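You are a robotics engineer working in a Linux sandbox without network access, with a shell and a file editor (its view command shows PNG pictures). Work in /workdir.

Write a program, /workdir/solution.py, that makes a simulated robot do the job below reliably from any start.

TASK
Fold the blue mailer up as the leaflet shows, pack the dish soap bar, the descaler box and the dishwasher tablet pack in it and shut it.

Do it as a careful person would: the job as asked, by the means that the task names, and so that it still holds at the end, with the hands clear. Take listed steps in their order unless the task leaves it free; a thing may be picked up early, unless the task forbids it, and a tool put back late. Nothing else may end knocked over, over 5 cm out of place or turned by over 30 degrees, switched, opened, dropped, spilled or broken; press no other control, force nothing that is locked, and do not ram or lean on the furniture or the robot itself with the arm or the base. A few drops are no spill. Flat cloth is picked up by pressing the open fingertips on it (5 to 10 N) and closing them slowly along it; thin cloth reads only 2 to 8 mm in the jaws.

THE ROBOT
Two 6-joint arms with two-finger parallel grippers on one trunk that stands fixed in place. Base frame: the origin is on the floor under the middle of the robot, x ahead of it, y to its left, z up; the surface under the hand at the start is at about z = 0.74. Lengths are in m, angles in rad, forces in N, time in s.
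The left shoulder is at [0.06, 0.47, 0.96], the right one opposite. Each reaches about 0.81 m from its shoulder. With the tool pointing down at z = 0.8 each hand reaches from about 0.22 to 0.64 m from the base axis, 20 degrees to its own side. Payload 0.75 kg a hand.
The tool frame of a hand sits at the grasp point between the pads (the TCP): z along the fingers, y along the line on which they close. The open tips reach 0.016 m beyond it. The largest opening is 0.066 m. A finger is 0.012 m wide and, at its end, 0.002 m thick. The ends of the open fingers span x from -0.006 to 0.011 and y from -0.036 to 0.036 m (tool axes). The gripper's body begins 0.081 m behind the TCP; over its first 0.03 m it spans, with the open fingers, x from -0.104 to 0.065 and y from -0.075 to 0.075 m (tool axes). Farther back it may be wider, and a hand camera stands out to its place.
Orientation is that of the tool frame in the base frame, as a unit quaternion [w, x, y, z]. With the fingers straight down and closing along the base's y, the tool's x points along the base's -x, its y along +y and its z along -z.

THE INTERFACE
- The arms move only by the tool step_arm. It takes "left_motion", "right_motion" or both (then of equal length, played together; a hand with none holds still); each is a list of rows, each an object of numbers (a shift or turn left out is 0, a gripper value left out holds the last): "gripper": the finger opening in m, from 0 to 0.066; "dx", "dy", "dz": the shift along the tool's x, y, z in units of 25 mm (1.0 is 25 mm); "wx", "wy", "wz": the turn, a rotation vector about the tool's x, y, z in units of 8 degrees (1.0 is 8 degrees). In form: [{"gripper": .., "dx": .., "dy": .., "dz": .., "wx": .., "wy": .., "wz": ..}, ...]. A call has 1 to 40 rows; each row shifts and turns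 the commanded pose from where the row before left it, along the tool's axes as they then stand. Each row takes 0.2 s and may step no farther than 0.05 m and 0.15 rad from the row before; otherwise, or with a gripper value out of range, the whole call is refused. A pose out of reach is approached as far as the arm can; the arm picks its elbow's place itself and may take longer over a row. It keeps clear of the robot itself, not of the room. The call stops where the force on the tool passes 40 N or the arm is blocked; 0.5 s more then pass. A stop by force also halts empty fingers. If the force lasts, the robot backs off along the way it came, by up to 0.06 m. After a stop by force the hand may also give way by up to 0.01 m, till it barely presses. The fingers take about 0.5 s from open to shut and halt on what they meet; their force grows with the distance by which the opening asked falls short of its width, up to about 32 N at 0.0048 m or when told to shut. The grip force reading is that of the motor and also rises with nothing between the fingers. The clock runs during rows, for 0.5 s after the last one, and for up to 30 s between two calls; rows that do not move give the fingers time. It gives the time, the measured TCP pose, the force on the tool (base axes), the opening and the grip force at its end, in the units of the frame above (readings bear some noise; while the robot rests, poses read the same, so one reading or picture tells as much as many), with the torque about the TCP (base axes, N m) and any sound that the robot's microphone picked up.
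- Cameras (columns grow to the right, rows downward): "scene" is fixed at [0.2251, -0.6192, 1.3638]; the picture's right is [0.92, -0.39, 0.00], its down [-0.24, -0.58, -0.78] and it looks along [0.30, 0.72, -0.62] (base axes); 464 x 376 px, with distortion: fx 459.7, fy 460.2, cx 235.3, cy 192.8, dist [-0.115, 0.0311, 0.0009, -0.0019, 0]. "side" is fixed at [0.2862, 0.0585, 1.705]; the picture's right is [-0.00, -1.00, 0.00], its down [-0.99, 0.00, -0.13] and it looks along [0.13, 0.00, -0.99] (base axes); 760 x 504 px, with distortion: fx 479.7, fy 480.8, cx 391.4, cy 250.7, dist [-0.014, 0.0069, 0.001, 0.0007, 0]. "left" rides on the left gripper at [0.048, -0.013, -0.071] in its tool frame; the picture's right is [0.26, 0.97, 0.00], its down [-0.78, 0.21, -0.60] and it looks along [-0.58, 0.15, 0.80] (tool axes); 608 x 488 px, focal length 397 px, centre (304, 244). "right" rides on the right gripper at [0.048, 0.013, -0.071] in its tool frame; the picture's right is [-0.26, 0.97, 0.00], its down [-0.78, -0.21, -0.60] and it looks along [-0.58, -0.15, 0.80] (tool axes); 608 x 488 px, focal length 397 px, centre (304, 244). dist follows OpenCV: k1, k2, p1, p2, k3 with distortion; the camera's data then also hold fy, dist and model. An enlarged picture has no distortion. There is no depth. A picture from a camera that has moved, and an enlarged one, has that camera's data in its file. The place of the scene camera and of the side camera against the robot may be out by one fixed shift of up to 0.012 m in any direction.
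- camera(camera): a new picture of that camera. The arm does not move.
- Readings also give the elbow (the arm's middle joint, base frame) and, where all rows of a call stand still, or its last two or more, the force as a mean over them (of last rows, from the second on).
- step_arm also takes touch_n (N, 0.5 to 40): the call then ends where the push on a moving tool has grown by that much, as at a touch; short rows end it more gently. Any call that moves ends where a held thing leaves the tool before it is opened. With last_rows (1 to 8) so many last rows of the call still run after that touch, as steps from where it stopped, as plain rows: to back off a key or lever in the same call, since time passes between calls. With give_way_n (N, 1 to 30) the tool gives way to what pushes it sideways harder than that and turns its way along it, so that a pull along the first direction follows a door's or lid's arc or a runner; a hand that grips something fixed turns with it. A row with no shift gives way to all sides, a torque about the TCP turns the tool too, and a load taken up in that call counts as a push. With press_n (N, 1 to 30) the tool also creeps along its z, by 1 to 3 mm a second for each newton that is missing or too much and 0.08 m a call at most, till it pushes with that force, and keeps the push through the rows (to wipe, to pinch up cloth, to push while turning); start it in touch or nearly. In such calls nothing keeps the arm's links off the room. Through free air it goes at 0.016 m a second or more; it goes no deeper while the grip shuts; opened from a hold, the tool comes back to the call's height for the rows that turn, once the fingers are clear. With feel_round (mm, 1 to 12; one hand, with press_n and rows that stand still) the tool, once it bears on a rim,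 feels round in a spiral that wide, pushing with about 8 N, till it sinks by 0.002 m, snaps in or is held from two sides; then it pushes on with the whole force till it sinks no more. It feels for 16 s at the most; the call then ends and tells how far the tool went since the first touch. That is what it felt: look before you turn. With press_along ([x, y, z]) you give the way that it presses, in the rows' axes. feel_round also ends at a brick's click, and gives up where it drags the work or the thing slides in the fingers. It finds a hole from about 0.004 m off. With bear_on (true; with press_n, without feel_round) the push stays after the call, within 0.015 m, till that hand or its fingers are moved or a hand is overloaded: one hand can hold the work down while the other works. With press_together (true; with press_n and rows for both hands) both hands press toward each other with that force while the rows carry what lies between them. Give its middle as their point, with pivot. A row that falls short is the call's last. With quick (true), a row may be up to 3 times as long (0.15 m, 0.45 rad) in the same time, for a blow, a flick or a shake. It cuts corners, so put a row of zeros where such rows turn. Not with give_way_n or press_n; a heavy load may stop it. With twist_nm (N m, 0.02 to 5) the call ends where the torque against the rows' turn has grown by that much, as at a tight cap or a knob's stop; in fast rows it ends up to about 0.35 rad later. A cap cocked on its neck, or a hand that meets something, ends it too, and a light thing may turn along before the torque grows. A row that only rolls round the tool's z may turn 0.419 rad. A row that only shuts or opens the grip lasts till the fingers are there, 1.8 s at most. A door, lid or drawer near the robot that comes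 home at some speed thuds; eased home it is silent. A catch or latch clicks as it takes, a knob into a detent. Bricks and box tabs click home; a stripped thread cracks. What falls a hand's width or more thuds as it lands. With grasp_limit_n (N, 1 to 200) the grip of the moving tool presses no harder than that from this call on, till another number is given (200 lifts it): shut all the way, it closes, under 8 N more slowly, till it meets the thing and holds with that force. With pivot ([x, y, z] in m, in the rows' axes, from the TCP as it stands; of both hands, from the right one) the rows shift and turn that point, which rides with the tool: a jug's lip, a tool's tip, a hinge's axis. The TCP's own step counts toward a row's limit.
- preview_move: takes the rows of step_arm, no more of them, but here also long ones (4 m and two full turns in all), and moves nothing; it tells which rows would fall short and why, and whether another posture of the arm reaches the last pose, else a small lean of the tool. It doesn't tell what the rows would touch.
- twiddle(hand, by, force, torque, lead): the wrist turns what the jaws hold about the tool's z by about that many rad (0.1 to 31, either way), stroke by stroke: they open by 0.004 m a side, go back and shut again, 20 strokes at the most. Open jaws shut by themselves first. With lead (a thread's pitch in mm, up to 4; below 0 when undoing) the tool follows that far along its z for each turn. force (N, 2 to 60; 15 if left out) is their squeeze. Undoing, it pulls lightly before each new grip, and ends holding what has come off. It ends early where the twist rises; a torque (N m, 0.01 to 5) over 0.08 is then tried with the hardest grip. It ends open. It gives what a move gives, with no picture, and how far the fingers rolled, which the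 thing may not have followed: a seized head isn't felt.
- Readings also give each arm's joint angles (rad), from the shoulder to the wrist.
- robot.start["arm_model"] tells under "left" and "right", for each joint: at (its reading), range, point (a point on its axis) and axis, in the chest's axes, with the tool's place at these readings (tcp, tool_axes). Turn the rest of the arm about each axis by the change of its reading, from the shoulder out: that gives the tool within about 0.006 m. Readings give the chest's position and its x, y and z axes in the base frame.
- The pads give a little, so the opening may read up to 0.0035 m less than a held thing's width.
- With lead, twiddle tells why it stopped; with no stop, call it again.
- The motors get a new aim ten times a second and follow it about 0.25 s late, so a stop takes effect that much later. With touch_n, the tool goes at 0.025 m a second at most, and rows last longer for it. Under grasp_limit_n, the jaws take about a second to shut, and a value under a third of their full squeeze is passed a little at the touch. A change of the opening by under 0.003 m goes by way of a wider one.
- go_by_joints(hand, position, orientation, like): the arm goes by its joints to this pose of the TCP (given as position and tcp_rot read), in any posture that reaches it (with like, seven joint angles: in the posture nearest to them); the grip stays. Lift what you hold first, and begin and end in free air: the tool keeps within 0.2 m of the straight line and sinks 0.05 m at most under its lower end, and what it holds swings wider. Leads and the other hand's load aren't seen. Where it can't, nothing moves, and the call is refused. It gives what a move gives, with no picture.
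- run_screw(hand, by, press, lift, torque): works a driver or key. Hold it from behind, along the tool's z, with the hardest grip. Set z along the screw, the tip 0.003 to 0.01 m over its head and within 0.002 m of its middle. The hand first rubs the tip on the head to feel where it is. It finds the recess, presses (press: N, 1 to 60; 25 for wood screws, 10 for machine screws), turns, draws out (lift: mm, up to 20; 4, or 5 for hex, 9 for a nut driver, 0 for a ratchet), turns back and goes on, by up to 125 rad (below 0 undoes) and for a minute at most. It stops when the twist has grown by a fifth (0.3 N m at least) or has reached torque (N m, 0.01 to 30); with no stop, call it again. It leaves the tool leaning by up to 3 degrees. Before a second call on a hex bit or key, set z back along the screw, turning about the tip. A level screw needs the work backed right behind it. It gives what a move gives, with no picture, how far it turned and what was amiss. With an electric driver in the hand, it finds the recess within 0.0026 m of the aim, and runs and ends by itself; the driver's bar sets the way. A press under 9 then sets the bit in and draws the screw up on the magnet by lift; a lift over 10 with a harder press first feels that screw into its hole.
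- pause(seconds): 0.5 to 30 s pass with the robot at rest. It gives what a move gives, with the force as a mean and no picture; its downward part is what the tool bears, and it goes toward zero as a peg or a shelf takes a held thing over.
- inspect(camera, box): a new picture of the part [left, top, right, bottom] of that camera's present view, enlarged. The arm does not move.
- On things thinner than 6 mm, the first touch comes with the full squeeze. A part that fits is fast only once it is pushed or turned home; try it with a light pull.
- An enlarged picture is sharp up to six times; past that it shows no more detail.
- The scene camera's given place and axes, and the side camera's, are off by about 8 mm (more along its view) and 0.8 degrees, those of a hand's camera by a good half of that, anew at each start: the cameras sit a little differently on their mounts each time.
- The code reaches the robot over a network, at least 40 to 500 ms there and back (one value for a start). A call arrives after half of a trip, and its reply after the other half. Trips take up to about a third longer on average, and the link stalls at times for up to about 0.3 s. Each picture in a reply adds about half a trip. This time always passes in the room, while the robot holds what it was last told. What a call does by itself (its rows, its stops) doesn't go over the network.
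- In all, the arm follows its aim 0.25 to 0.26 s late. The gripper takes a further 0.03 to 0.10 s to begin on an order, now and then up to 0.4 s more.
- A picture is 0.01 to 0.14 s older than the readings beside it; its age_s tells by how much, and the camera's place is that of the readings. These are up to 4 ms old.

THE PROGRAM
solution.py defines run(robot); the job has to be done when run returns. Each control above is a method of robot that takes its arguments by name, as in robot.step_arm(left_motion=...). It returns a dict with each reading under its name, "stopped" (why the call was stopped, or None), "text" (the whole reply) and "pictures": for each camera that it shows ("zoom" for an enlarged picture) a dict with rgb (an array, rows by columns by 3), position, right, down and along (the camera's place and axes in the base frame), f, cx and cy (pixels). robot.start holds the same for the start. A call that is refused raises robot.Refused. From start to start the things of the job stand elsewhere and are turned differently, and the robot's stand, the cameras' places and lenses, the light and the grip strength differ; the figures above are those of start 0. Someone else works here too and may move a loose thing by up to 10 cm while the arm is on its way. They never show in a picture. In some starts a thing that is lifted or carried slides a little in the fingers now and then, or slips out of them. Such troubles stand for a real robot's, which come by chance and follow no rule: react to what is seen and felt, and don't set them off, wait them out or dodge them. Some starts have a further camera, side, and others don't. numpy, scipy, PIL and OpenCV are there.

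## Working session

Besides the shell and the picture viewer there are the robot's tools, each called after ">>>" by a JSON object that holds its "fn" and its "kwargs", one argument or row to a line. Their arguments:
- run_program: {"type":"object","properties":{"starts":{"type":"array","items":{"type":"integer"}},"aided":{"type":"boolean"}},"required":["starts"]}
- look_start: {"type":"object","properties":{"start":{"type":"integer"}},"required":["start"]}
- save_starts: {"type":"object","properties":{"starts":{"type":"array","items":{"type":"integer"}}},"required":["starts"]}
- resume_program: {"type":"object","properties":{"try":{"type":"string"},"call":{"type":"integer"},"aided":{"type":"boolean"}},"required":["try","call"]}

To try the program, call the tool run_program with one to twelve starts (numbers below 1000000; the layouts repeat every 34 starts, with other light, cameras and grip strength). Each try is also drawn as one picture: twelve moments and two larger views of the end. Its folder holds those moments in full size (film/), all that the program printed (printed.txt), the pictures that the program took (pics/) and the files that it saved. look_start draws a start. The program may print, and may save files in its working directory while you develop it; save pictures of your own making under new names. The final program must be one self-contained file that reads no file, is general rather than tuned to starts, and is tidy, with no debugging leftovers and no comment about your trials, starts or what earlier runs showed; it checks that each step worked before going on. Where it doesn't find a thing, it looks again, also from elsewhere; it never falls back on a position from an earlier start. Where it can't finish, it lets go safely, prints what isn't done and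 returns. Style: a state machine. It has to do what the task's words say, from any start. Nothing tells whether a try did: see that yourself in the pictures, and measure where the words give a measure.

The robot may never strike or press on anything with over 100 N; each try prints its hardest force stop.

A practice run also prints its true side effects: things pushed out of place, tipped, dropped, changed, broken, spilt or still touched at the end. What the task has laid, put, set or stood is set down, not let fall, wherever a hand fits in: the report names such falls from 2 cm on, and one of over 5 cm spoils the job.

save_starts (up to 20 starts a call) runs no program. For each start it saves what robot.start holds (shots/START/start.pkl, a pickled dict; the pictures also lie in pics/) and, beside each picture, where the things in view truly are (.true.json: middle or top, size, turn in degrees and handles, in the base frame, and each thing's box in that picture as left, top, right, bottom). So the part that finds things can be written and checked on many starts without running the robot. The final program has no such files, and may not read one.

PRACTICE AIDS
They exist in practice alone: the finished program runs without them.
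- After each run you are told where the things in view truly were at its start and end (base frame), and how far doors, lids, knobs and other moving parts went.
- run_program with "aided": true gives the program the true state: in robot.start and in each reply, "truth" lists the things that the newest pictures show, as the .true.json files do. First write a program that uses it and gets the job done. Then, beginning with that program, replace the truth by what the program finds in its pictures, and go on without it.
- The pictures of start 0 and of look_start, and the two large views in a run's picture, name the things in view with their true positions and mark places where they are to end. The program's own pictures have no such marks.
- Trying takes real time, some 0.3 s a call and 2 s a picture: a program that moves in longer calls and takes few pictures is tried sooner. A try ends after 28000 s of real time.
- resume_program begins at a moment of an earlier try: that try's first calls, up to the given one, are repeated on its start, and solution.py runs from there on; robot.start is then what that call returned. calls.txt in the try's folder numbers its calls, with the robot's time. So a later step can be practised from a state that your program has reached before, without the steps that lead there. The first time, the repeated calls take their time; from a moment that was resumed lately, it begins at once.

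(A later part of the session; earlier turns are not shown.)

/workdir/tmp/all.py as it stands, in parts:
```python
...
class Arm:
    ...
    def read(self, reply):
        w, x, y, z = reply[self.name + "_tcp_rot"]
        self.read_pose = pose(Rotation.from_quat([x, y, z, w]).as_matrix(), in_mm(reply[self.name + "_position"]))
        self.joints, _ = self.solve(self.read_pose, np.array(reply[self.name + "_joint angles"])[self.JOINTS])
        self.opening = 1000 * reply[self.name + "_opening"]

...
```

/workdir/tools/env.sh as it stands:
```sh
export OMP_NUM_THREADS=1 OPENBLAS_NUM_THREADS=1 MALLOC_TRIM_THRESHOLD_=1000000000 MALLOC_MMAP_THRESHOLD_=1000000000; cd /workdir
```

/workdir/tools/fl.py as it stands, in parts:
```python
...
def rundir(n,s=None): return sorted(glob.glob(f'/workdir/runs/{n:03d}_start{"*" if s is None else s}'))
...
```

```bash
cd /workdir; . tools/env.sh; python3 - <<'E'
exec(open('/workdir/tools/fl.py').read())
for r in (64,65,67,68,69,70,71):
  for d in rundir(r):
    try: L=pickle.load(open(d+'/log.pkl','rb'))
    except Exception as e: continue
    last={}; out=[]
    for e in L:
        if e['kind']!='view' or not e.get('truth'): continue
        for t in e['truth']:
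            n=t['name']
            if n.startswith('blue mailer ') or 'centre' not in t: continue
            p=np.array(t['centre'])*1000
            if n in last and np.linalg.norm(p-last[n][0])>(25 if 'mailer' in n else 6): out.append('%s %d-%d %s:%d'%(n.split()[-2][:5] if ' ' in n else n,last[n][1],e['call'],e['where'].split('/')[-1].split(':')[0][:9],np.linalg.norm(p-last[n][0])))
            last[n]=(p,e['call'])
    print(d[-11:],' | '.join(out))
E
```

```text
/064_start0 
064_start10 
064_start12 
064_start15 
064_start17 
064_start21 
064_start23 
064_start28 
/064_start3 
064_start33 
/064_start5 
/064_start6 
/065_start0 vent 12-12 survey:70 | vent 12-12 survey:70 | vent 12-14 survey:140 | vent 14-14 survey:70 | vent 14-14 survey:70 | vent 14-16 survey:140 | vent 16-16 survey:70 | vent 16-16 survey:70 | vent 16-18 survey:140 | vent 18-18 survey:70 | vent 18-18 survey:70 | vent 18-20 survey:140 | vent 20-20 survey:70 | vent 20-22 survey:70 | vent 22-22 survey:70 | vent 22-24 survey:70 | vent 24-24 survey:70 | vent 24-26 survey:70 | vent 26-26 survey:70 | vent 26-29 survey:70 | vent 29-29 survey:70 | vent 29-29 survey:70 | bottl 29-29 survey:85 | bottl 29-29 survey:85 | vent 29-30 survey:140 | vent 30-30 survey:70 | vent 30-30 survey:70 | bottl 29-30 survey:170 | bottl 30-30 survey:85 | bottl 30-30 survey:85 | vent 32-32 sight_ite:70 | vent 32-32 sight_ite:70 | bottl 32-32 sight_ite:85 | bottl 32-32 sight_ite:85 | vent 32-33 sight_ite:140 | vent 33-33 sight_ite:70 | vent 33-33 sight_ite:70 | bottl 32-33 sight_ite:170 | bottl 33-33 sight_ite:85 | bottl 33-33 sight_ite:85 | vent 33-34 sight_ite:140 | vent 34-34 sight_ite:70 | vent 34-34 sight_ite:70 | bottl 33-34 sight_ite:170 | bottl 34-34 sight_ite:85 | bottl 34-34 sight_ite:85 | desca 34-48 sight_ite:32 | vent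 34-48 sight_ite:70 | vent 48-48 sight_ite:70 | table 48-63 sight_ite:67 | vent 48-63 sight_ite:70 | vent 63-63 sight_ite:70 | bottl 63-63 sight_ite:85 | blue 63-87 place_bla:31 | soap 63-87 place_bla:54 | vent 63-87 place_bla:140 | vent 87-87 place_bla:70 | vent 87-87 place_bla:70 | vent 87-89 place_bla:70 | vent 89-89 place_bla:70 | vent 89-90 place_bla:140 | vent 90-90 place_bla:70 | vent 90-90 place_bla:70 | vent 90-91 place_bla:140 | vent 91-91 place_bla:70 | vent 91-91 place_bla:70 | vent 91-92 place_bla:140 | vent 92-92 place_bla:70 | vent 92-92 place_bla:70 | vent 92-106 place_bla:70 | vent 106-106 place_bla:70 | vent 106-125 place_bla:70 | vent 125-125 place_bla:70 | vent 125-144 place_bla:70 | vent 144-144 place_bla:70 | vent 144-156 recover:140 | vent 156-156 recover:70 | vent 158-159 recover:70 | vent 159-159 recover:70 | vent 159-160 recover:70 | vent 160-160 recover:70 | vent 160-161 recover:70 | vent 161-161 recover:70
065_start21 vent 12-12 survey:70 | vent 12-14 survey:70 | vent 14-14 survey:70 | vent 14-14 survey:70 | vent 14-16 survey:140 | vent 16-16 survey:70 | vent 16-16 survey:70 | vent 16-18 survey:140 | vent 18-18 survey:70 | vent 18-18 survey:70 | vent 18-20 survey:140 | vent 20-20 survey:70 | vent 20-22 survey:70 | vent 22-22 survey:70 | vent 22-24 survey:70 | vent 24-24 survey:70 | vent 24-26 survey:70 | vent 26-26 survey:70 | vent 26-29 survey:70 | vent 29-29 survey:70 | vent 29-29 survey:70 | bottl 29-29 survey:85 | vent 29-30 survey:140 | vent 30-30 survey:70 | vent 30-30 survey:70 | bottl 29-30 survey:85 | bottl 30-30 survey:85 | vent 30-32 sight_ite:140 | vent 32-32 sight_ite:70 | bottl 30-32 sight_ite:85 | vent 32-32 sight_ite:70 | soap 32-56 place_bla:22 | vent 32-56 place_bla:140 | vent 56-56 place_bla:70 | vent 56-75 place_bla:70 | vent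 75-75 place_bla:70 | vent 75-94 place_bla:70 | vent 94-94 place_bla:70 | vent 94-113 place_bla:70 | vent 113-113 place_bla:70 | vent 113-125 recover:70 | vent 127-127 recover:70 | vent 127-128 recover:70 | vent 128-128 recover:70 | vent 128-129 recover:70 | vent 129-129 recover:70 | vent 129-130 recover:70 | vent 130-130 recover:70
065_start22 vent 12-12 survey:70 | vent 12-14 survey:70 | vent 14-14 survey:70 | vent 14-16 survey:70 | vent 16-16 survey:70 | vent 16-18 survey:70 | vent 18-18 survey:70 | vent 18-20 survey:70 | vent 20-20 survey:70 | vent 20-20 survey:70 | vent 20-22 survey:140 | vent 22-22 survey:70 | vent 22-22 survey:70 | vent 22-24 survey:140 | vent 24-24 survey:70 | vent 24-26 survey:70 | vent 26-26 survey:70 | vent 26-29 survey:70 | vent 29-29 survey:70 | vent 29-29 survey:70 | bottl 29-29 survey:85 | vent 29-30 survey:140 | vent 30-30 survey:70 | vent 30-30 survey:70 | bottl 29-30 survey:85 | bottl 30-30 survey:85 | desca 34-44 recover:74 | vent 58-58 sight_ite:70 | vent 58-58 sight_ite:70 | vent 58-59 sight_ite:140 | vent 59-59 sight_ite:70 | vent 59-59 sight_ite:70 | vent 59-60 sight_ite:140 | vent 60-60 sight_ite:70 | vent 60-60 sight_ite:70 | desca 60-74 sight_ite:50 | vent 74-74 sight_ite:70 | vent 74-74 sight_ite:70 | blue 74-97 place_bla:38 | table 74-97 place_bla:98 | vent 74-97 place_bla:140 | vent 97-97 place_bla:70 | vent 97-97 place_bla:70 | vent 97-104 calibrate:140 | vent 104-104 calibrate:70 | vent 104-104 calibrate:70 | bottl 30-104 calibrate:85 | bottl 104-104 calibrate:85 | bottl 104-104 calibrate:85 | vent 104-105 calibrate:140 | vent 105-105 calibrate:70 | vent 105-105 calibrate:70 | bottl 104-105 calibrate:170 | bottl 105-105 calibrate:85 | bottl 105-105 calibrate:85 | vent 105-113 calibrate:140 | vent 113-113 calibrate:70 | vent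 113-119 calibrate:70 | vent 119-119 calibrate:70 | vent 119-119 calibrate:70 | vent 119-122 calibrate:70 | vent 122-122 calibrate:70 | vent 122-122 calibrate:140 | vent 122-124 calibrate:70 | vent 124-124 calibrate:70 | vent 124-126 calibrate:140 | vent 126-126 calibrate:70 | vent 126-126 calibrate:70 | vent 126-128 calibrate:140 | vent 128-128 calibrate:70 | vent 128-130 calibrate:70 | vent 130-130 calibrate:70 | vent 130-135 calibrate:70 | vent 135-135 calibrate:70 | vent 135-137 calibrate:70 | vent 137-137 calibrate:70 | vent 137-139 calibrate:70 | vent 139-139 calibrate:70 | vent 139-141 calibrate:70 | vent 141-141 calibrate:70 | vent 141-141 calibrate:70 | vent 141-143 calibrate:140 | vent 143-143 calibrate:70 | vent 143-145 calibrate:70 | vent 145-145 calibrate:70 | vent 145-147 calibrate:70 | vent 147-147 calibrate:70 | vent 147-147 calibrate:70 | vent 147-150 calibrate:140 | vent 150-150 calibrate:70 | vent 150-152 calibrate:70 | vent 152-152 calibrate:70 | vent 152-154 calibrate:70 | vent 154-154 calibrate:70 | vent 154-154 calibrate:70 | vent 154-156 calibrate:140 | vent 156-156 calibrate:70 | vent 156-156 calibrate:70 | vent 156-158 calibrate:140 | vent 158-158 calibrate:70 | vent 158-160 calibrate:70 | vent 160-160 calibrate:70 | vent 160-160 calibrate:70 | vent 160-162 calibrate:140 | vent 162-162 calibrate:70 | vent 162-164 calibrate:70 | vent 164-164 calibrate:70 | vent 164-164 calibrate:70 | bottl 105-164 calibrate:170 | bottl 164-164 calibrate:85 | vent 164-165 calibrate:140 | vent 165-165 calibrate:70 | vent 165-165 calibrate:70 | bottl 164-165 calibrate:85 | bottl 165-165 calibrate:85 | blue 243-251 stand_bac:46
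/065_start6 vent 12-12 survey:70 | vent 12-12 survey:70 | vent 12-14 survey:140 | vent 14-14 survey:70 | vent 14-14 survey:70 | vent 14-16 survey:140 | vent 16-16 survey:70 | vent 16-16 survey:70 | vent 16-18 survey:140 | vent 18-18 survey:70 | vent 18-18 survey:70 | vent 18-20 survey:140 | vent 20-20 survey:70 | vent 20-20 survey:70 | vent 20-22 survey:140 | vent 22-22 survey:70 | vent 22-22 survey:70 | vent 22-24 survey:140 | vent 24-24 survey:70 | vent 24-26 survey:70 | vent 26-26 survey:70 | vent 26-29 survey:70 | vent 29-29 survey:70 | vent 29-29 survey:70 | bottl 29-29 survey:85 | bottl 29-29 survey:85 | vent 29-30 survey:140 | vent 30-30 survey:70 | vent 30-30 survey:70 | bottl 29-30 survey:170 | bottl 30-30 survey:85 | bottl 30-30 survey:85 | vent 30-32 sight_ite:70 | vent 32-32 sight_ite:70 | vent 32-32 sight_ite:140 | bottl 30-32 sight_ite:85 | vent 32-33 sight_ite:70 | vent 33-33 sight_ite:70 | vent 33-33 sight_ite:140 | vent 33-34 sight_ite:70 | vent 34-34 sight_ite:70 | vent 34-34 sight_ite:140 | vent 34-37 sight_ite:70 | vent 37-37 sight_ite:70 | vent 37-37 sight_ite:140 | bottl 37-37 sight_ite:85 | vent 37-38 sight_ite:70 | vent 38-38 sight_ite:70 | vent 38-38 sight_ite:140 | bottl 37-38 sight_ite:85 | bottl 38-38 sight_ite:85 | vent 38-39 sight_ite:70 | vent 39-39 sight_ite:70 | vent 39-39 sight_ite:140 | bottl 38-39 sight_ite:85 | bottl 39-39 sight_ite:85 | vent 39-42 sight_ite:70 | vent 42-42 sight_ite:70 | vent 42-42 sight_ite:140 | bottl 39-42 sight_ite:85 | bottl 42-42 sight_ite:85 | vent 42-43 sight_ite:70 | vent 43-43 sight_ite:70 | vent 43-43 sight_ite:140 | bottl 42-43 sight_ite:85 | bottl 43-43 sight_ite:85 | vent 43-44 sight_ite:70 | vent 44-44 sight_ite:70 | vent 44-44 sight_ite:140 | bottl 43-44 sight_ite:85 | bottl 44-44 sight_ite:85 | vent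 44-47 sight_ite:70 | vent 47-47 sight_ite:70 | vent 47-47 sight_ite:140 | bottl 44-47 sight_ite:85 | bottl 47-47 sight_ite:85 | vent 47-48 sight_ite:70 | vent 48-48 sight_ite:70 | vent 48-48 sight_ite:140 | bottl 47-48 sight_ite:85 | bottl 48-48 sight_ite:85 | vent 48-49 sight_ite:70 | vent 49-49 sight_ite:70 | vent 49-49 sight_ite:140 | bottl 48-49 sight_ite:85 | bottl 49-49 sight_ite:85 | vent 49-52 sight_ite:70 | vent 52-52 sight_ite:70 | vent 52-52 sight_ite:140 | bottl 49-52 sight_ite:85 | bottl 52-52 sight_ite:85 | vent 52-53 sight_ite:70 | vent 53-53 sight_ite:70 | vent 53-53 sight_ite:140 | bottl 52-53 sight_ite:85 | bottl 53-53 sight_ite:85 | vent 53-54 sight_ite:70 | vent 54-54 sight_ite:70 | vent 54-54 sight_ite:140 | bottl 53-54 sight_ite:85 | bottl 54-54 sight_ite:85 | desca 54-68 sight_ite:85 | vent 68-68 sight_ite:70 | bottl 54-68 sight_ite:170 | vent 68-69 sight_ite:70 | vent 69-69 sight_ite:70 | vent 69-70 sight_ite:70 | vent 70-70 sight_ite:70 | blue 70-94 place_bla:36 | soap 70-94 place_bla:74 | vent 70-94 place_bla:70 | vent 94-94 place_bla:70 | vent 94-96 place_bla:70 | vent 96-96 place_bla:70 | vent 96-96 place_bla:70 | vent 96-97 place_bla:140 | vent 97-97 place_bla:70 | vent 97-97 place_bla:70 | vent 97-98 place_bla:140 | vent 98-98 place_bla:70 | vent 98-98 place_bla:70 | vent 98-99 place_bla:140 | vent 99-99 place_bla:70 | vent 99-99 place_bla:70 | vent 99-113 place_bla:140 | vent 113-113 place_bla:70 | vent 113-113 place_bla:70 | vent 113-115 place_bla:140 | vent 132-132 place_bla:70 | vent 132-132 place_bla:70 | vent 132-134 place_bla:140 | vent 151-151 place_bla:70 | vent 151-151 place_bla:70 | vent 151-153 place_bla:140 | vent 163-163 recover:70 | vent 163-165 recover:70 | vent 165-165 recover:70 | vent 165-166 recover:70 | vent 166-166 recover:70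 | vent 166-167 recover:70 | vent 167-167 recover:70 | vent 167-168 recover:70 | vent 168-168 recover:70
/067_start0 vent 12-12 survey:70 | vent 12-12 survey:70 | vent 12-14 survey:140 | vent 14-14 survey:70 | vent 14-14 survey:70 | vent 14-16 survey:140 | vent 16-16 survey:70 | vent 16-16 survey:70 | vent 16-18 survey:140 | vent 18-18 survey:70 | vent 18-18 survey:70 | vent 18-20 survey:140 | vent 20-20 survey:70 | vent 20-22 survey:70 | vent 22-22 survey:70 | vent 22-24 survey:70 | vent 24-24 survey:70 | vent 24-26 survey:70 | vent 26-26 survey:70 | vent 26-29 survey:70 | vent 29-29 survey:70 | vent 29-29 survey:70 | bottl 29-29 survey:85 | bottl 29-29 survey:85 | vent 29-30 survey:140 | vent 30-30 survey:70 | vent 30-30 survey:70 | bottl 29-30 survey:170 | bottl 30-30 survey:85 | bottl 30-30 survey:85 | vent 32-32 sight_ite:70 | vent 32-32 sight_ite:70 | bottl 32-32 sight_ite:85 | vent 32-33 sight_ite:140 | vent 33-33 sight_ite:70 | vent 33-33 sight_ite:70 | bottl 32-33 sight_ite:85 | bottl 33-33 sight_ite:85 | vent 33-34 sight_ite:140 | vent 34-34 sight_ite:70 | vent 34-34 sight_ite:70 | bottl 33-34 sight_ite:85 | bottl 34-34 sight_ite:85 | desca 34-48 sight_ite:31 | vent 34-48 sight_ite:70 | vent 48-48 sight_ite:70 | table 48-63 sight_ite:68 | vent 48-63 sight_ite:70 | vent 63-63 sight_ite:70 | bottl 34-63 sight_ite:85 | bottl 63-63 sight_ite:85 | soap 63-76 drag:62 | blue 107-109 drag:48 | vent 63-124 drag:70 | vent 127-127 drag:70 | bottl 63-127 drag:85 | bottl 127-127 drag:85 | bottl 127-127 drag:85 | vent 127-128 drag:70 | vent 128-128 drag:70 | bottl 127-128 drag:170 | bottl 128-128 drag:85 | vent 128-130 drag:140 | vent 130-130 drag:70 | vent 130-130 drag:70 | vent 130-132 drag:70 | vent 132-132 drag:70 | bottl 128-132 drag:85 | vent 132-133 drag:140 | vent 133-133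 drag:70 | vent 133-133 drag:70 | vent 133-134 drag:140 | vent 134-134 drag:70 | vent 134-134 drag:70 | vent 134-135 drag:140 | vent 135-135 drag:70 | vent 135-135 drag:70 | vent 135-136 calibrate:140 | vent 136-136 calibrate:70 | vent 136-136 calibrate:70 | vent 136-137 calibrate:140 | vent 137-137 calibrate:70 | vent 137-137 calibrate:70 | vent 137-145 calibrate:140 | vent 151-151 calibrate:70 | vent 151-154 calibrate:70 | vent 154-154 calibrate:70 | vent 154-156 calibrate:70 | vent 156-156 calibrate:70 | vent 156-158 calibrate:70 | vent 165-165 calibrate:70 | vent 165-167 calibrate:70 | vent 167-167 calibrate:70 | vent 167-169 calibrate:70 | vent 169-169 calibrate:70 | vent 169-171 calibrate:70 | vent 171-171 calibrate:70 | vent 171-173 calibrate:70 | vent 173-173 calibrate:70 | vent 173-175 calibrate:70 | vent 175-175 calibrate:70 | vent 175-175 calibrate:70 | vent 175-178 calibrate:140 | vent 178-178 calibrate:70 | vent 178-180 calibrate:70 | vent 180-180 calibrate:70 | vent 180-182 calibrate:70 | vent 182-182 calibrate:70 | vent 182-182 calibrate:70 | vent 182-184 calibrate:140 | vent 184-184 calibrate:70 | vent 184-184 calibrate:70 | vent 184-186 calibrate:140 | vent 186-186 calibrate:70 | vent 186-188 calibrate:70 | vent 188-188 calibrate:70 | vent 188-188 calibrate:70 | vent 188-190 calibrate:140 | vent 190-190 calibrate:70 | vent 190-192 calibrate:70 | vent 192-192 calibrate:70 | vent 192-192 calibrate:70 | bottl 192-192 calibrate:85 | vent 192-193 calibrate:140 | vent 193-193 calibrate:70 | vent 193-193 calibrate:70 | bottl 192-193 calibrate:85 | bottl 193-193 calibrate:85
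067_start22 vent 12-12 survey:70 | vent 12-14 survey:70 | vent 14-14 survey:70 | vent 14-16 survey:70 | vent 16-16 survey:70 | vent 16-18 survey:70 | vent 18-18 survey:70 | vent 18-20 survey:70 | vent 20-20 survey:70 | vent 20-20 survey:70 | vent 20-22 survey:140 | vent 22-22 survey:70 | vent 22-22 survey:70 | vent 22-24 survey:140 | vent 24-24 survey:70 | vent 24-26 survey:70 | vent 26-26 survey:70 | vent 26-29 survey:70 | vent 29-29 survey:70 | vent 29-29 survey:70 | bottl 29-29 survey:85 | vent 29-30 survey:140 | vent 30-30 survey:70 | vent 30-30 survey:70 | bottl 29-30 survey:85 | bottl 30-30 survey:85 | desca 34-48 sight_ite:124 | vent 34-48 sight_ite:140 | vent 48-48 sight_ite:70 | vent 48-48 sight_ite:70 | table 48-62 drag:99 | blue 93-95 drag:38 | vent 48-113 drag:140 | vent 113-113 drag:70 | vent 113-113 drag:70 | bottl 30-113 drag:85 | bottl 113-113 drag:85 | vent 113-114 drag:140 | vent 114-114 drag:70 | vent 114-114 drag:70 | bottl 113-114 drag:85 | bottl 114-114 drag:85 | vent 114-116 drag:140 | vent 116-116 drag:70 | vent 116-116 drag:70 | vent 116-118 drag:140 | vent 118-118 drag:70 | vent 118-118 drag:70 | vent 118-119 drag:140 | vent 119-119 drag:70 | vent 119-119 drag:70 | vent 119-120 drag:140 | vent 120-120 drag:70 | vent 120-120 drag:70 | vent 120-121 drag:140 | vent 121-121 drag:70 | vent 121-121 drag:70 | vent 121-122 calibrate:140 | vent 122-122 calibrate:70 | vent 122-122 calibrate:70 | vent 122-123 calibrate:140 | vent 123-123 calibrate:70 | vent 123-123 calibrate:70 | vent 123-137 calibrate:140 | vent 137-137 calibrate:70 | vent 137-153 calibrate:70 | vent 153-153 calibrate:70 | vent 153-155 calibrate:70 | vent 155-155 calibrate:70 | vent 155-157 calibrate:70 | vent 157-157 calibrate:70 | vent 157-159 calibrate:70 | vent 159-159 calibrate:70 |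 vent 159-159 calibrate:70 | vent 159-161 calibrate:140 | vent 161-161 calibrate:70 | vent 161-163 calibrate:70 | vent 163-163 calibrate:70 | vent 163-165 calibrate:70 | vent 165-165 calibrate:70 | vent 165-165 calibrate:70 | vent 165-168 calibrate:140 | vent 168-168 calibrate:70 | vent 168-170 calibrate:70 | vent 170-170 calibrate:70 | vent 170-172 calibrate:70 | vent 172-172 calibrate:70 | vent 172-172 calibrate:70 | vent 172-174 calibrate:140 | vent 174-174 calibrate:70 | vent 174-174 calibrate:70 | vent 174-176 calibrate:140 | vent 176-176 calibrate:70 | vent 176-178 calibrate:70 | vent 178-178 calibrate:70 | vent 178-178 calibrate:70 | vent 178-180 calibrate:140 | vent 180-180 calibrate:70 | vent 180-182 calibrate:70 | vent 182-182 calibrate:70 | vent 182-182 calibrate:70 | bottl 114-182 calibrate:85 | bottl 182-182 calibrate:85 | vent 182-183 calibrate:140 | vent 183-183 calibrate:70 | vent 183-183 calibrate:70 | bottl 182-183 calibrate:85 | bottl 183-183 calibrate:85 | blue 288-290 overbend:42 | vent 183-313 drag:140 | vent 316-316 drag:70 | vent 316-316 drag:70 | bottl 183-316 drag:85 | bottl 316-316 drag:85 | vent 316-317 drag:140 | vent 317-317 drag:70 | vent 317-317 drag:70 | bottl 316-317 drag:85 | bottl 317-317 drag:85 | blue 350-352 drag:27 | vent 317-370 drag:140 | vent 370-370 drag:70 | vent 370-370 drag:70 | bottl 317-370 drag:85 | bottl 370-370 drag:85 | vent 370-371 drag:140 | vent 371-371 drag:70 | vent 371-371 drag:70 | bottl 370-371 drag:85 | bottl 371-371 drag:85 | vent 371-373 drag:140 | vent 373-373 drag:70 | vent 373-375 drag:70 | blue 418-420 overbend:30
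< truncated lines 19-31 >
...calibrate:70 | vent 136-136 calibrate:70 | bottl 135-136 calibrate:170 | bottl 136-136 calibrate:85 | bottl 136-136 calibrate:85 | vent 136-230 drag:140 | vent 230-230 drag:70 | vent 230-230 drag:70 | vent 230-232 drag:140 | vent 232-232 drag:70 | vent 232-232 drag:70 | vent 232-233 drag:140 | vent 233-233 drag:70 | vent 233-233 drag:70 | vent 233-234 drag:140 | vent 234-234 drag:70 | vent 234-234 drag:70 | vent 234-235 drag:140 | vent 235-235 drag:70 | vent 235-235 drag:70 | vent 235-244 hold:140 | blue 272-296 drag:96 | vent 296-296 drag:70 | vent 296-298 drag:70 | vent 298-298 drag:70 | vent 298-299 drag:70 | vent 299-299 drag:70 | vent 299-300 drag:70 | vent 300-300 drag:70 | vent 300-301 drag:70 | vent 301-301 drag:70 | blue 350-356 carry:91 | blue 408-414 carry:96 | blue 481-487 carry:62 | vent 301-497 pack:70 | vent 497-497 pack:70 | vent 497-499 pack:70 | vent 505-505 sight_ite:70 | bottl 136-505 sight_ite:170 | bottl 505-505 sight_ite:85 | vent 505-505 sight_ite:70 | vent 505-506 sight_ite:140 | vent 506-506 sight_ite:70 | bottl 505-506 sight_ite:85 | bottl 506-506 sight_ite:85 | vent 506-506 sight_ite:70 | vent 506-507 sight_ite:140 | vent 507-507 sight_ite:70 | vent 507-507 sight_ite:70 | desca 507-515 sight_ite:37 | vent 507-515 sight_ite:140 | vent 515-515 sight_ite:70 | vent 515-515 sight_ite:70 | desca 515-527 sight_ite:15 | vent 515-527 sight_ite:140 | vent 527-527 sight_ite:70 | vent 527-527 sight_ite:70 | desca 527-539 pack:279 | vent 527-542 pack:140 | vent 542-542 pack:70 | vent 542-544 pack:70 | vent 544-544 pack:70 | vent 544-545 pack:70 | vent 545-545 pack:70 | vent 545-546 pack:70 | vent 546-546 pack:70 | vent 546-547 pack:70 | vent 547-547 pack:70 | vent 547-550 sight_ite:70 | vent 550-550 sight_ite:70 | vent 550-550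 sight_ite:70 | bottl 527-550 sight_ite:85 | bottl 550-550 sight_ite:85 | desca 550-563 pack:8 | table 550-563 pack:294 | vent 550-566 pack:140 | vent 566-566 pack:70 | vent 566-570 pack:70 | vent 570-574 sight_ite:70 | vent 574-574 sight_ite:70 | vent 574-574 sight_ite:140 | bottl 574-574 sight_ite:85 | soap 574-587 pack:274
071_start21 vent 12-12 survey:70 | vent 12-14 survey:70 | vent 14-14 survey:70 | vent 14-14 survey:70 | vent 14-16 survey:140 | vent 16-16 survey:70 | vent 16-16 survey:70 | vent 16-18 survey:140 | vent 18-18 survey:70 | vent 18-18 survey:70 | vent 18-20 survey:140 | vent 20-20 survey:70 | vent 20-22 survey:70 | vent 22-22 survey:70 | vent 22-24 survey:70 | vent 24-24 survey:70 | vent 24-26 survey:70 | vent 29-29 survey:70 | vent 29-29 survey:70 | bottl 29-29 survey:85 | vent 29-30 survey:140 | vent 30-30 survey:70 | vent 30-30 survey:70 | bottl 29-30 survey:85 | bottl 30-30 survey:85 | vent 30-50 drag:140 | vent 50-50 drag:70 | vent 50-52 drag:70 | vent 52-52 drag:70 | vent 52-52 drag:70 | vent 52-53 drag:140 | vent 53-53 drag:70 | vent 53-53 drag:70 | vent 53-54 drag:140 | vent 54-54 drag:70 | vent 54-54 drag:70 | vent 54-55 drag:140 | vent 55-55 drag:70 | vent 55-55 drag:70 | vent 55-75 drag:140 | vent 75-75 drag:70 | vent 75-77 drag:70 | vent 77-77 drag:70 | vent 77-77 drag:70 | vent 77-78 drag:140 | vent 78-78 drag:70 | vent 78-78 drag:70 | vent 78-79 drag:140 | vent 79-79 drag:70 | vent 79-79 drag:70 | vent 79-80 drag:140 | vent 80-80 drag:70 | vent 80-80 drag:70 | vent 80-81 calibrate:140 | vent 81-81 calibrate:70 | vent 81-81 calibrate:70 | vent 81-82 calibrate:140 | vent 82-82 calibrate:70 | vent 82-82 calibrate:70 | vent 82-96 calibrate:140 | vent 114-114 calibrate:70 | vent 114-116 calibrate:70 | vent 118-118 calibrate:70 | vent 118-120 calibrate:70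 | vent 122-122 calibrate:70 | vent 122-124 calibrate:70 | vent 124-124 calibrate:70 | vent 124-127 calibrate:70 | vent 127-127 calibrate:70 | vent 127-129 calibrate:70 | vent 129-129 calibrate:70 | vent 129-131 calibrate:70 | vent 131-131 calibrate:70 | vent 131-133 calibrate:70 | vent 133-133 calibrate:70 | vent 133-135 calibrate:70 | vent 135-135 calibrate:70 | vent 135-137 calibrate:70 | vent 137-137 calibrate:70 | vent 137-137 calibrate:70 | vent 137-139 calibrate:140 | vent 139-139 calibrate:70 | vent 139-141 calibrate:70 | vent 141-141 calibrate:70 | vent 141-141 calibrate:70 | bottl 30-141 calibrate:85 | bottl 141-141 calibrate:85 | vent 141-142 calibrate:140 | vent 142-142 calibrate:70 | vent 142-142 calibrate:70 | bottl 141-142 calibrate:85 | bottl 142-142 calibrate:85 | blue 349-355 carry:32 | desca 437-445 sight_ite:60 | vent 445-445 sight_ite:70 | vent 445-445 sight_ite:70 | desca 445-458 pack:270 | vent 469-469 sight_ite:70 | desca 469-481 pack:12 | table 469-481 pack:244 | vent 469-484 pack:70 | vent 492-492 sight_ite:70 | bottl 142-492 sight_ite:85 | vent 492-492 sight_ite:70 | soap 492-503 pack:305 | soap 572-578 shut:21 | desca 572-578 shut:21 | table 572-578 shut:20 | vent 492-608 shut:140
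071_start22 vent 12-12 survey:70 | vent 12-14 survey:70 | vent 14-14 survey:70 | vent 14-16 survey:70 | vent 16-16 survey:70 | vent 16-18 survey:70 | vent 18-18 survey:70 | vent 18-20 survey:70 | vent 20-20 survey:70 | vent 20-20 survey:70 | vent 20-22 survey:140 | vent 22-22 survey:70 | vent 22-22 survey:70 | vent 22-24 survey:140 | vent 24-24 survey:70 | vent 24-26 survey:70 | vent 26-26 survey:70 | vent 26-29 survey:70 | vent 29-29 survey:70 | vent 29-29 survey:70 | bottl 29-29 survey:85 | vent 29-30 survey:140 | vent 30-30 survey:70 | vent 30-30 survey:70 | bottl 29-30 survey:85 | bottl 30-30 survey:85 | vent 32-32 sight_ite:70 | desca 32-46 sight_ite:109 | vent 32-46 sight_ite:70 | vent 46-46 sight_ite:70 | vent 46-46 sight_ite:70 | blue 46-75 drag:42 | table 46-75 drag:114 | vent 46-75 drag:140 | vent 75-75 drag:70 | vent 75-75 drag:70 | vent 75-77 drag:140 | vent 77-77 drag:70 | vent 77-77 drag:70 | vent 77-78 drag:140 | vent 78-78 drag:70 | vent 78-78 drag:70 | vent 78-79 drag:140 | vent 79-79 drag:70 | vent 79-79 drag:70 | vent 79-80 drag:140 | vent 80-80 drag:70 | vent 80-80 drag:70 | vent 80-81 calibrate:140 | vent 81-81 calibrate:70 | vent 81-81 calibrate:70 | vent 81-82 calibrate:140 | vent 82-82 calibrate:70 | vent 82-82 calibrate:70 | vent 82-96 calibrate:140 | vent 114-114 calibrate:70 | vent 114-116 calibrate:70 | vent 116-116 calibrate:70 | vent 116-118 calibrate:70 | vent 118-118 calibrate:70 | vent 118-118 calibrate:70 | vent 118-120 calibrate:140 | vent 120-120 calibrate:70 | vent 120-122 calibrate:70 | vent 122-122 calibrate:70 | vent 122-124 calibrate:70 | vent 124-124 calibrate:70 | vent 124-124 calibrate:70 | vent 124-127 calibrate:140 | vent 127-127 calibrate:70 | vent 127-127 calibrate:70 | vent 127-129 calibrate:140 | vent 129-129 calibrate:70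 | vent 129-131 calibrate:70 | vent 131-131 calibrate:70 | vent 131-131 calibrate:70 | vent 131-133 calibrate:140 | vent 133-133 calibrate:70 | vent 133-133 calibrate:70 | vent 133-135 calibrate:140 | vent 135-135 calibrate:70 | vent 135-135 calibrate:70 | vent 135-137 calibrate:140 | vent 137-137 calibrate:70 | vent 137-137 calibrate:70 | vent 137-139 calibrate:140 | vent 139-139 calibrate:70 | vent 139-139 calibrate:70 | vent 139-141 calibrate:140 | vent 141-141 calibrate:70 | vent 141-141 calibrate:70 | bottl 30-141 calibrate:85 | bottl 141-141 calibrate:85 | vent 141-142 calibrate:140 | vent 142-142 calibrate:70 | vent 142-142 calibrate:70 | bottl 141-142 calibrate:85 | bottl 142-142 calibrate:85 | vent 142-238 drag:140 | vent 238-238 drag:70 | vent 238-240 drag:70 | vent 240-240 drag:70 | vent 240-240 drag:70 | vent 240-241 drag:140 | vent 241-241 drag:70 | vent 241-241 drag:70 | vent 241-242 drag:140 | vent 242-242 drag:70 | vent 242-242 drag:70 | vent 242-243 drag:140 | vent 243-243 drag:70 | vent 243-243 drag:70 | vent 243-303 drag:140 | vent 303-303 drag:70 | vent 303-305 drag:70 | vent 305-305 drag:70 | vent 305-306 drag:70 | vent 306-306 drag:70 | vent 306-307 drag:70 | vent 307-307 drag:70 | vent 307-308 drag:70 | vent 308-308 drag:70 | vent 308-485 pack:70 | vent 485-493 sight_ite:140 | vent 493-493 sight_ite:70 | vent 493-493 sight_ite:70 | bottl 142-493 sight_ite:85 | bottl 493-493 sight_ite:85 | desca 493-506 pack:310 | vent 511-511 pack:70 | vent 511-512 pack:70 | vent 512-512 pack:70 | vent 512-513 pack:70 | vent 513-513 pack:70 | vent 513-514 pack:70 | vent 514-514 pack:70 | vent 514-517 sight_ite:70 | vent 517-517 sight_ite:70 | vent 517-517 sight_ite:70 | desca 517-530 pack:7 | table 517-530 pack:294 | vent 517-533 pack:140 | vent 541-541 sight_ite:70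 | bottl 493-541 sight_ite:85 | vent 541-541 sight_ite:70 | bottl 541-541 sight_ite:85 | soap 541-553 pack:351 | blue 622-628 shut:40 | soap 622-628 shut:41 | desca 622-628 shut:41 | table 622-628 shut:42 | soap 633-658 shut:6 | table 633-658 shut:7 | vent 541-658 shut:140
/071_start6 vent 12-12 survey:70 | vent 12-12 survey:70 | vent 12-14 survey:140 | vent 14-14 survey:70 | vent 14-14 survey:70 | vent 14-16 survey:140 | vent 16-16 survey:70 | vent 16-16 survey:70 | vent 16-18 survey:140 | vent 18-18 survey:70 | vent 18-18 survey:70 | vent 18-20 survey:140 | vent 20-20 survey:70 | vent 20-20 survey:70 | vent 20-22 survey:140 | vent 22-22 survey:70 | vent 22-22 survey:70 | vent 22-24 survey:140 | vent 24-24 survey:70 | vent 24-26 survey:70 | vent 26-26 survey:70 | vent 26-29 survey:70 | vent 29-29 survey:70 | vent 29-29 survey:70 | bottl 29-29 survey:85 | bottl 29-29 survey:85 | vent 29-30 survey:140 | vent 30-30 survey:70 | vent 30-30 survey:70 | bottl 29-30 survey:170 | bottl 30-30 survey:85 | bottl 30-30 survey:85 | vent 30-32 sight_ite:70 | vent 32-32 sight_ite:70 | vent 32-32 sight_ite:140 | bottl 30-32 sight_ite:85 | bottl 32-32 sight_ite:85 | bottl 32-32 sight_ite:170 | desca 32-46 sight_ite:57 | vent 46-46 sight_ite:70 | vent 46-46 sight_ite:70 | blue 46-78 drag:34 | soap 46-78 drag:64 | vent 46-78 drag:140 | vent 78-78 drag:70 | vent 78-78 drag:70 | vent 78-80 drag:140 | vent 80-80 drag:70 | vent 80-80 drag:70 | vent 80-81 drag:140 | vent 81-81 drag:70 | vent 81-81 drag:70 | vent 81-82 drag:140 | vent 82-82 drag:70 | vent 82-82 drag:70 | vent 82-83 drag:140 | vent 83-83 drag:70 | vent 83-83 drag:70 | vent 83-104 drag:140 | vent 104-104 drag:70 | vent 104-104 drag:70 | vent 104-106 drag:140 | vent 106-106 drag:70 | vent 106-106 drag:70 | vent 106-107 drag:140 | vent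 107-107 drag:70 | vent 107-107 drag:70 | vent 107-108 drag:140 | vent 108-108 drag:70 | vent 108-108 drag:70 | vent 108-109 drag:140 | vent 109-109 drag:70 | vent 109-109 drag:70 | vent 109-110 calibrate:140 | vent 110-110 calibrate:70 | vent 110-110 calibrate:70 | vent 110-111 calibrate:140 | vent 111-111 calibrate:70 | vent 111-111 calibrate:70 | vent 111-119 calibrate:140 | vent 125-125 calibrate:70 | vent 125-125 calibrate:70 | vent 125-128 calibrate:70 | vent 128-128 calibrate:70 | vent 130-130 calibrate:70 | vent 130-132 calibrate:70 | vent 137-137 calibrate:70 | vent 137-139 calibrate:70 | vent 139-139 calibrate:70 | vent 139-141 calibrate:70 | vent 141-141 calibrate:70 | vent 141-143 calibrate:70 | vent 143-143 calibrate:70 | vent 143-145 calibrate:70 | vent 145-145 calibrate:70 | vent 145-147 calibrate:70 | vent 147-147 calibrate:70 | vent 147-149 calibrate:70 | vent 149-149 calibrate:70 | vent 149-149 calibrate:70 | vent 149-152 calibrate:140 | vent 152-152 calibrate:70 | vent 152-154 calibrate:70 | vent 154-154 calibrate:70 | vent 154-156 calibrate:70 | vent 156-156 calibrate:70 | vent 156-156 calibrate:70 | vent 156-158 calibrate:140 | vent 158-158 calibrate:70 | vent 158-158 calibrate:70 | vent 158-160 calibrate:140 | vent 160-160 calibrate:70 | vent 160-162 calibrate:70 | vent 162-162 calibrate:70 | vent 162-162 calibrate:70 | vent 162-164 calibrate:140 | vent 164-164 calibrate:70 | vent 164-166 calibrate:70 | vent 166-166 calibrate:70 | vent 166-166 calibrate:70 | bottl 166-166 calibrate:85 | vent 166-167 calibrate:140 | vent 167-167 calibrate:70 | vent 167-167 calibrate:70 | bottl 166-167 calibrate:85 | bottl 167-167 calibrate:85 | vent 167-264 drag:140 | vent 264-264 drag:70 | vent 264-266 drag:70 | vent 266-266 drag:70 | vent 266-267 drag:70 | vent 267-267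 drag:70 | vent 267-268 drag:70 | vent 268-268 drag:70 | vent 268-269 drag:70 | vent 269-269 drag:70 | vent 269-330 drag:70 | vent 330-330 drag:70 | vent 330-332 drag:70 | vent 523-531 sight_ite:70 | vent 531-531 sight_ite:70 | vent 531-531 sight_ite:140 | bottl 531-531 sight_ite:85 | bottl 531-531 sight_ite:170 | desca 531-544 pack:300 | vent 549-549 pack:70 | vent 549-550 pack:70 | vent 550-550 pack:70 | vent 550-551 pack:70 | vent 551-551 pack:70 | vent 551-552 pack:70 | vent 552-552 pack:70 | vent 552-555 sight_ite:70 | vent 555-555 sight_ite:70 | vent 555-555 sight_ite:70 | desca 555-568 pack:6 | table 555-568 pack:319 | vent 555-571 pack:140 | vent 579-579 sight_ite:70 | vent 579-579 sight_ite:70 | bottl 579-579 sight_ite:85 | soap 579-591 pack:298 | blue 660-666 shut:41 | soap 660-666 shut:42 | desca 660-666 shut:42 | table 660-666 shut:42 | soap 671-700 shut:8 | desca 671-700 shut:6 | table 671-700 shut:10 | vent 579-700 shut:140
```

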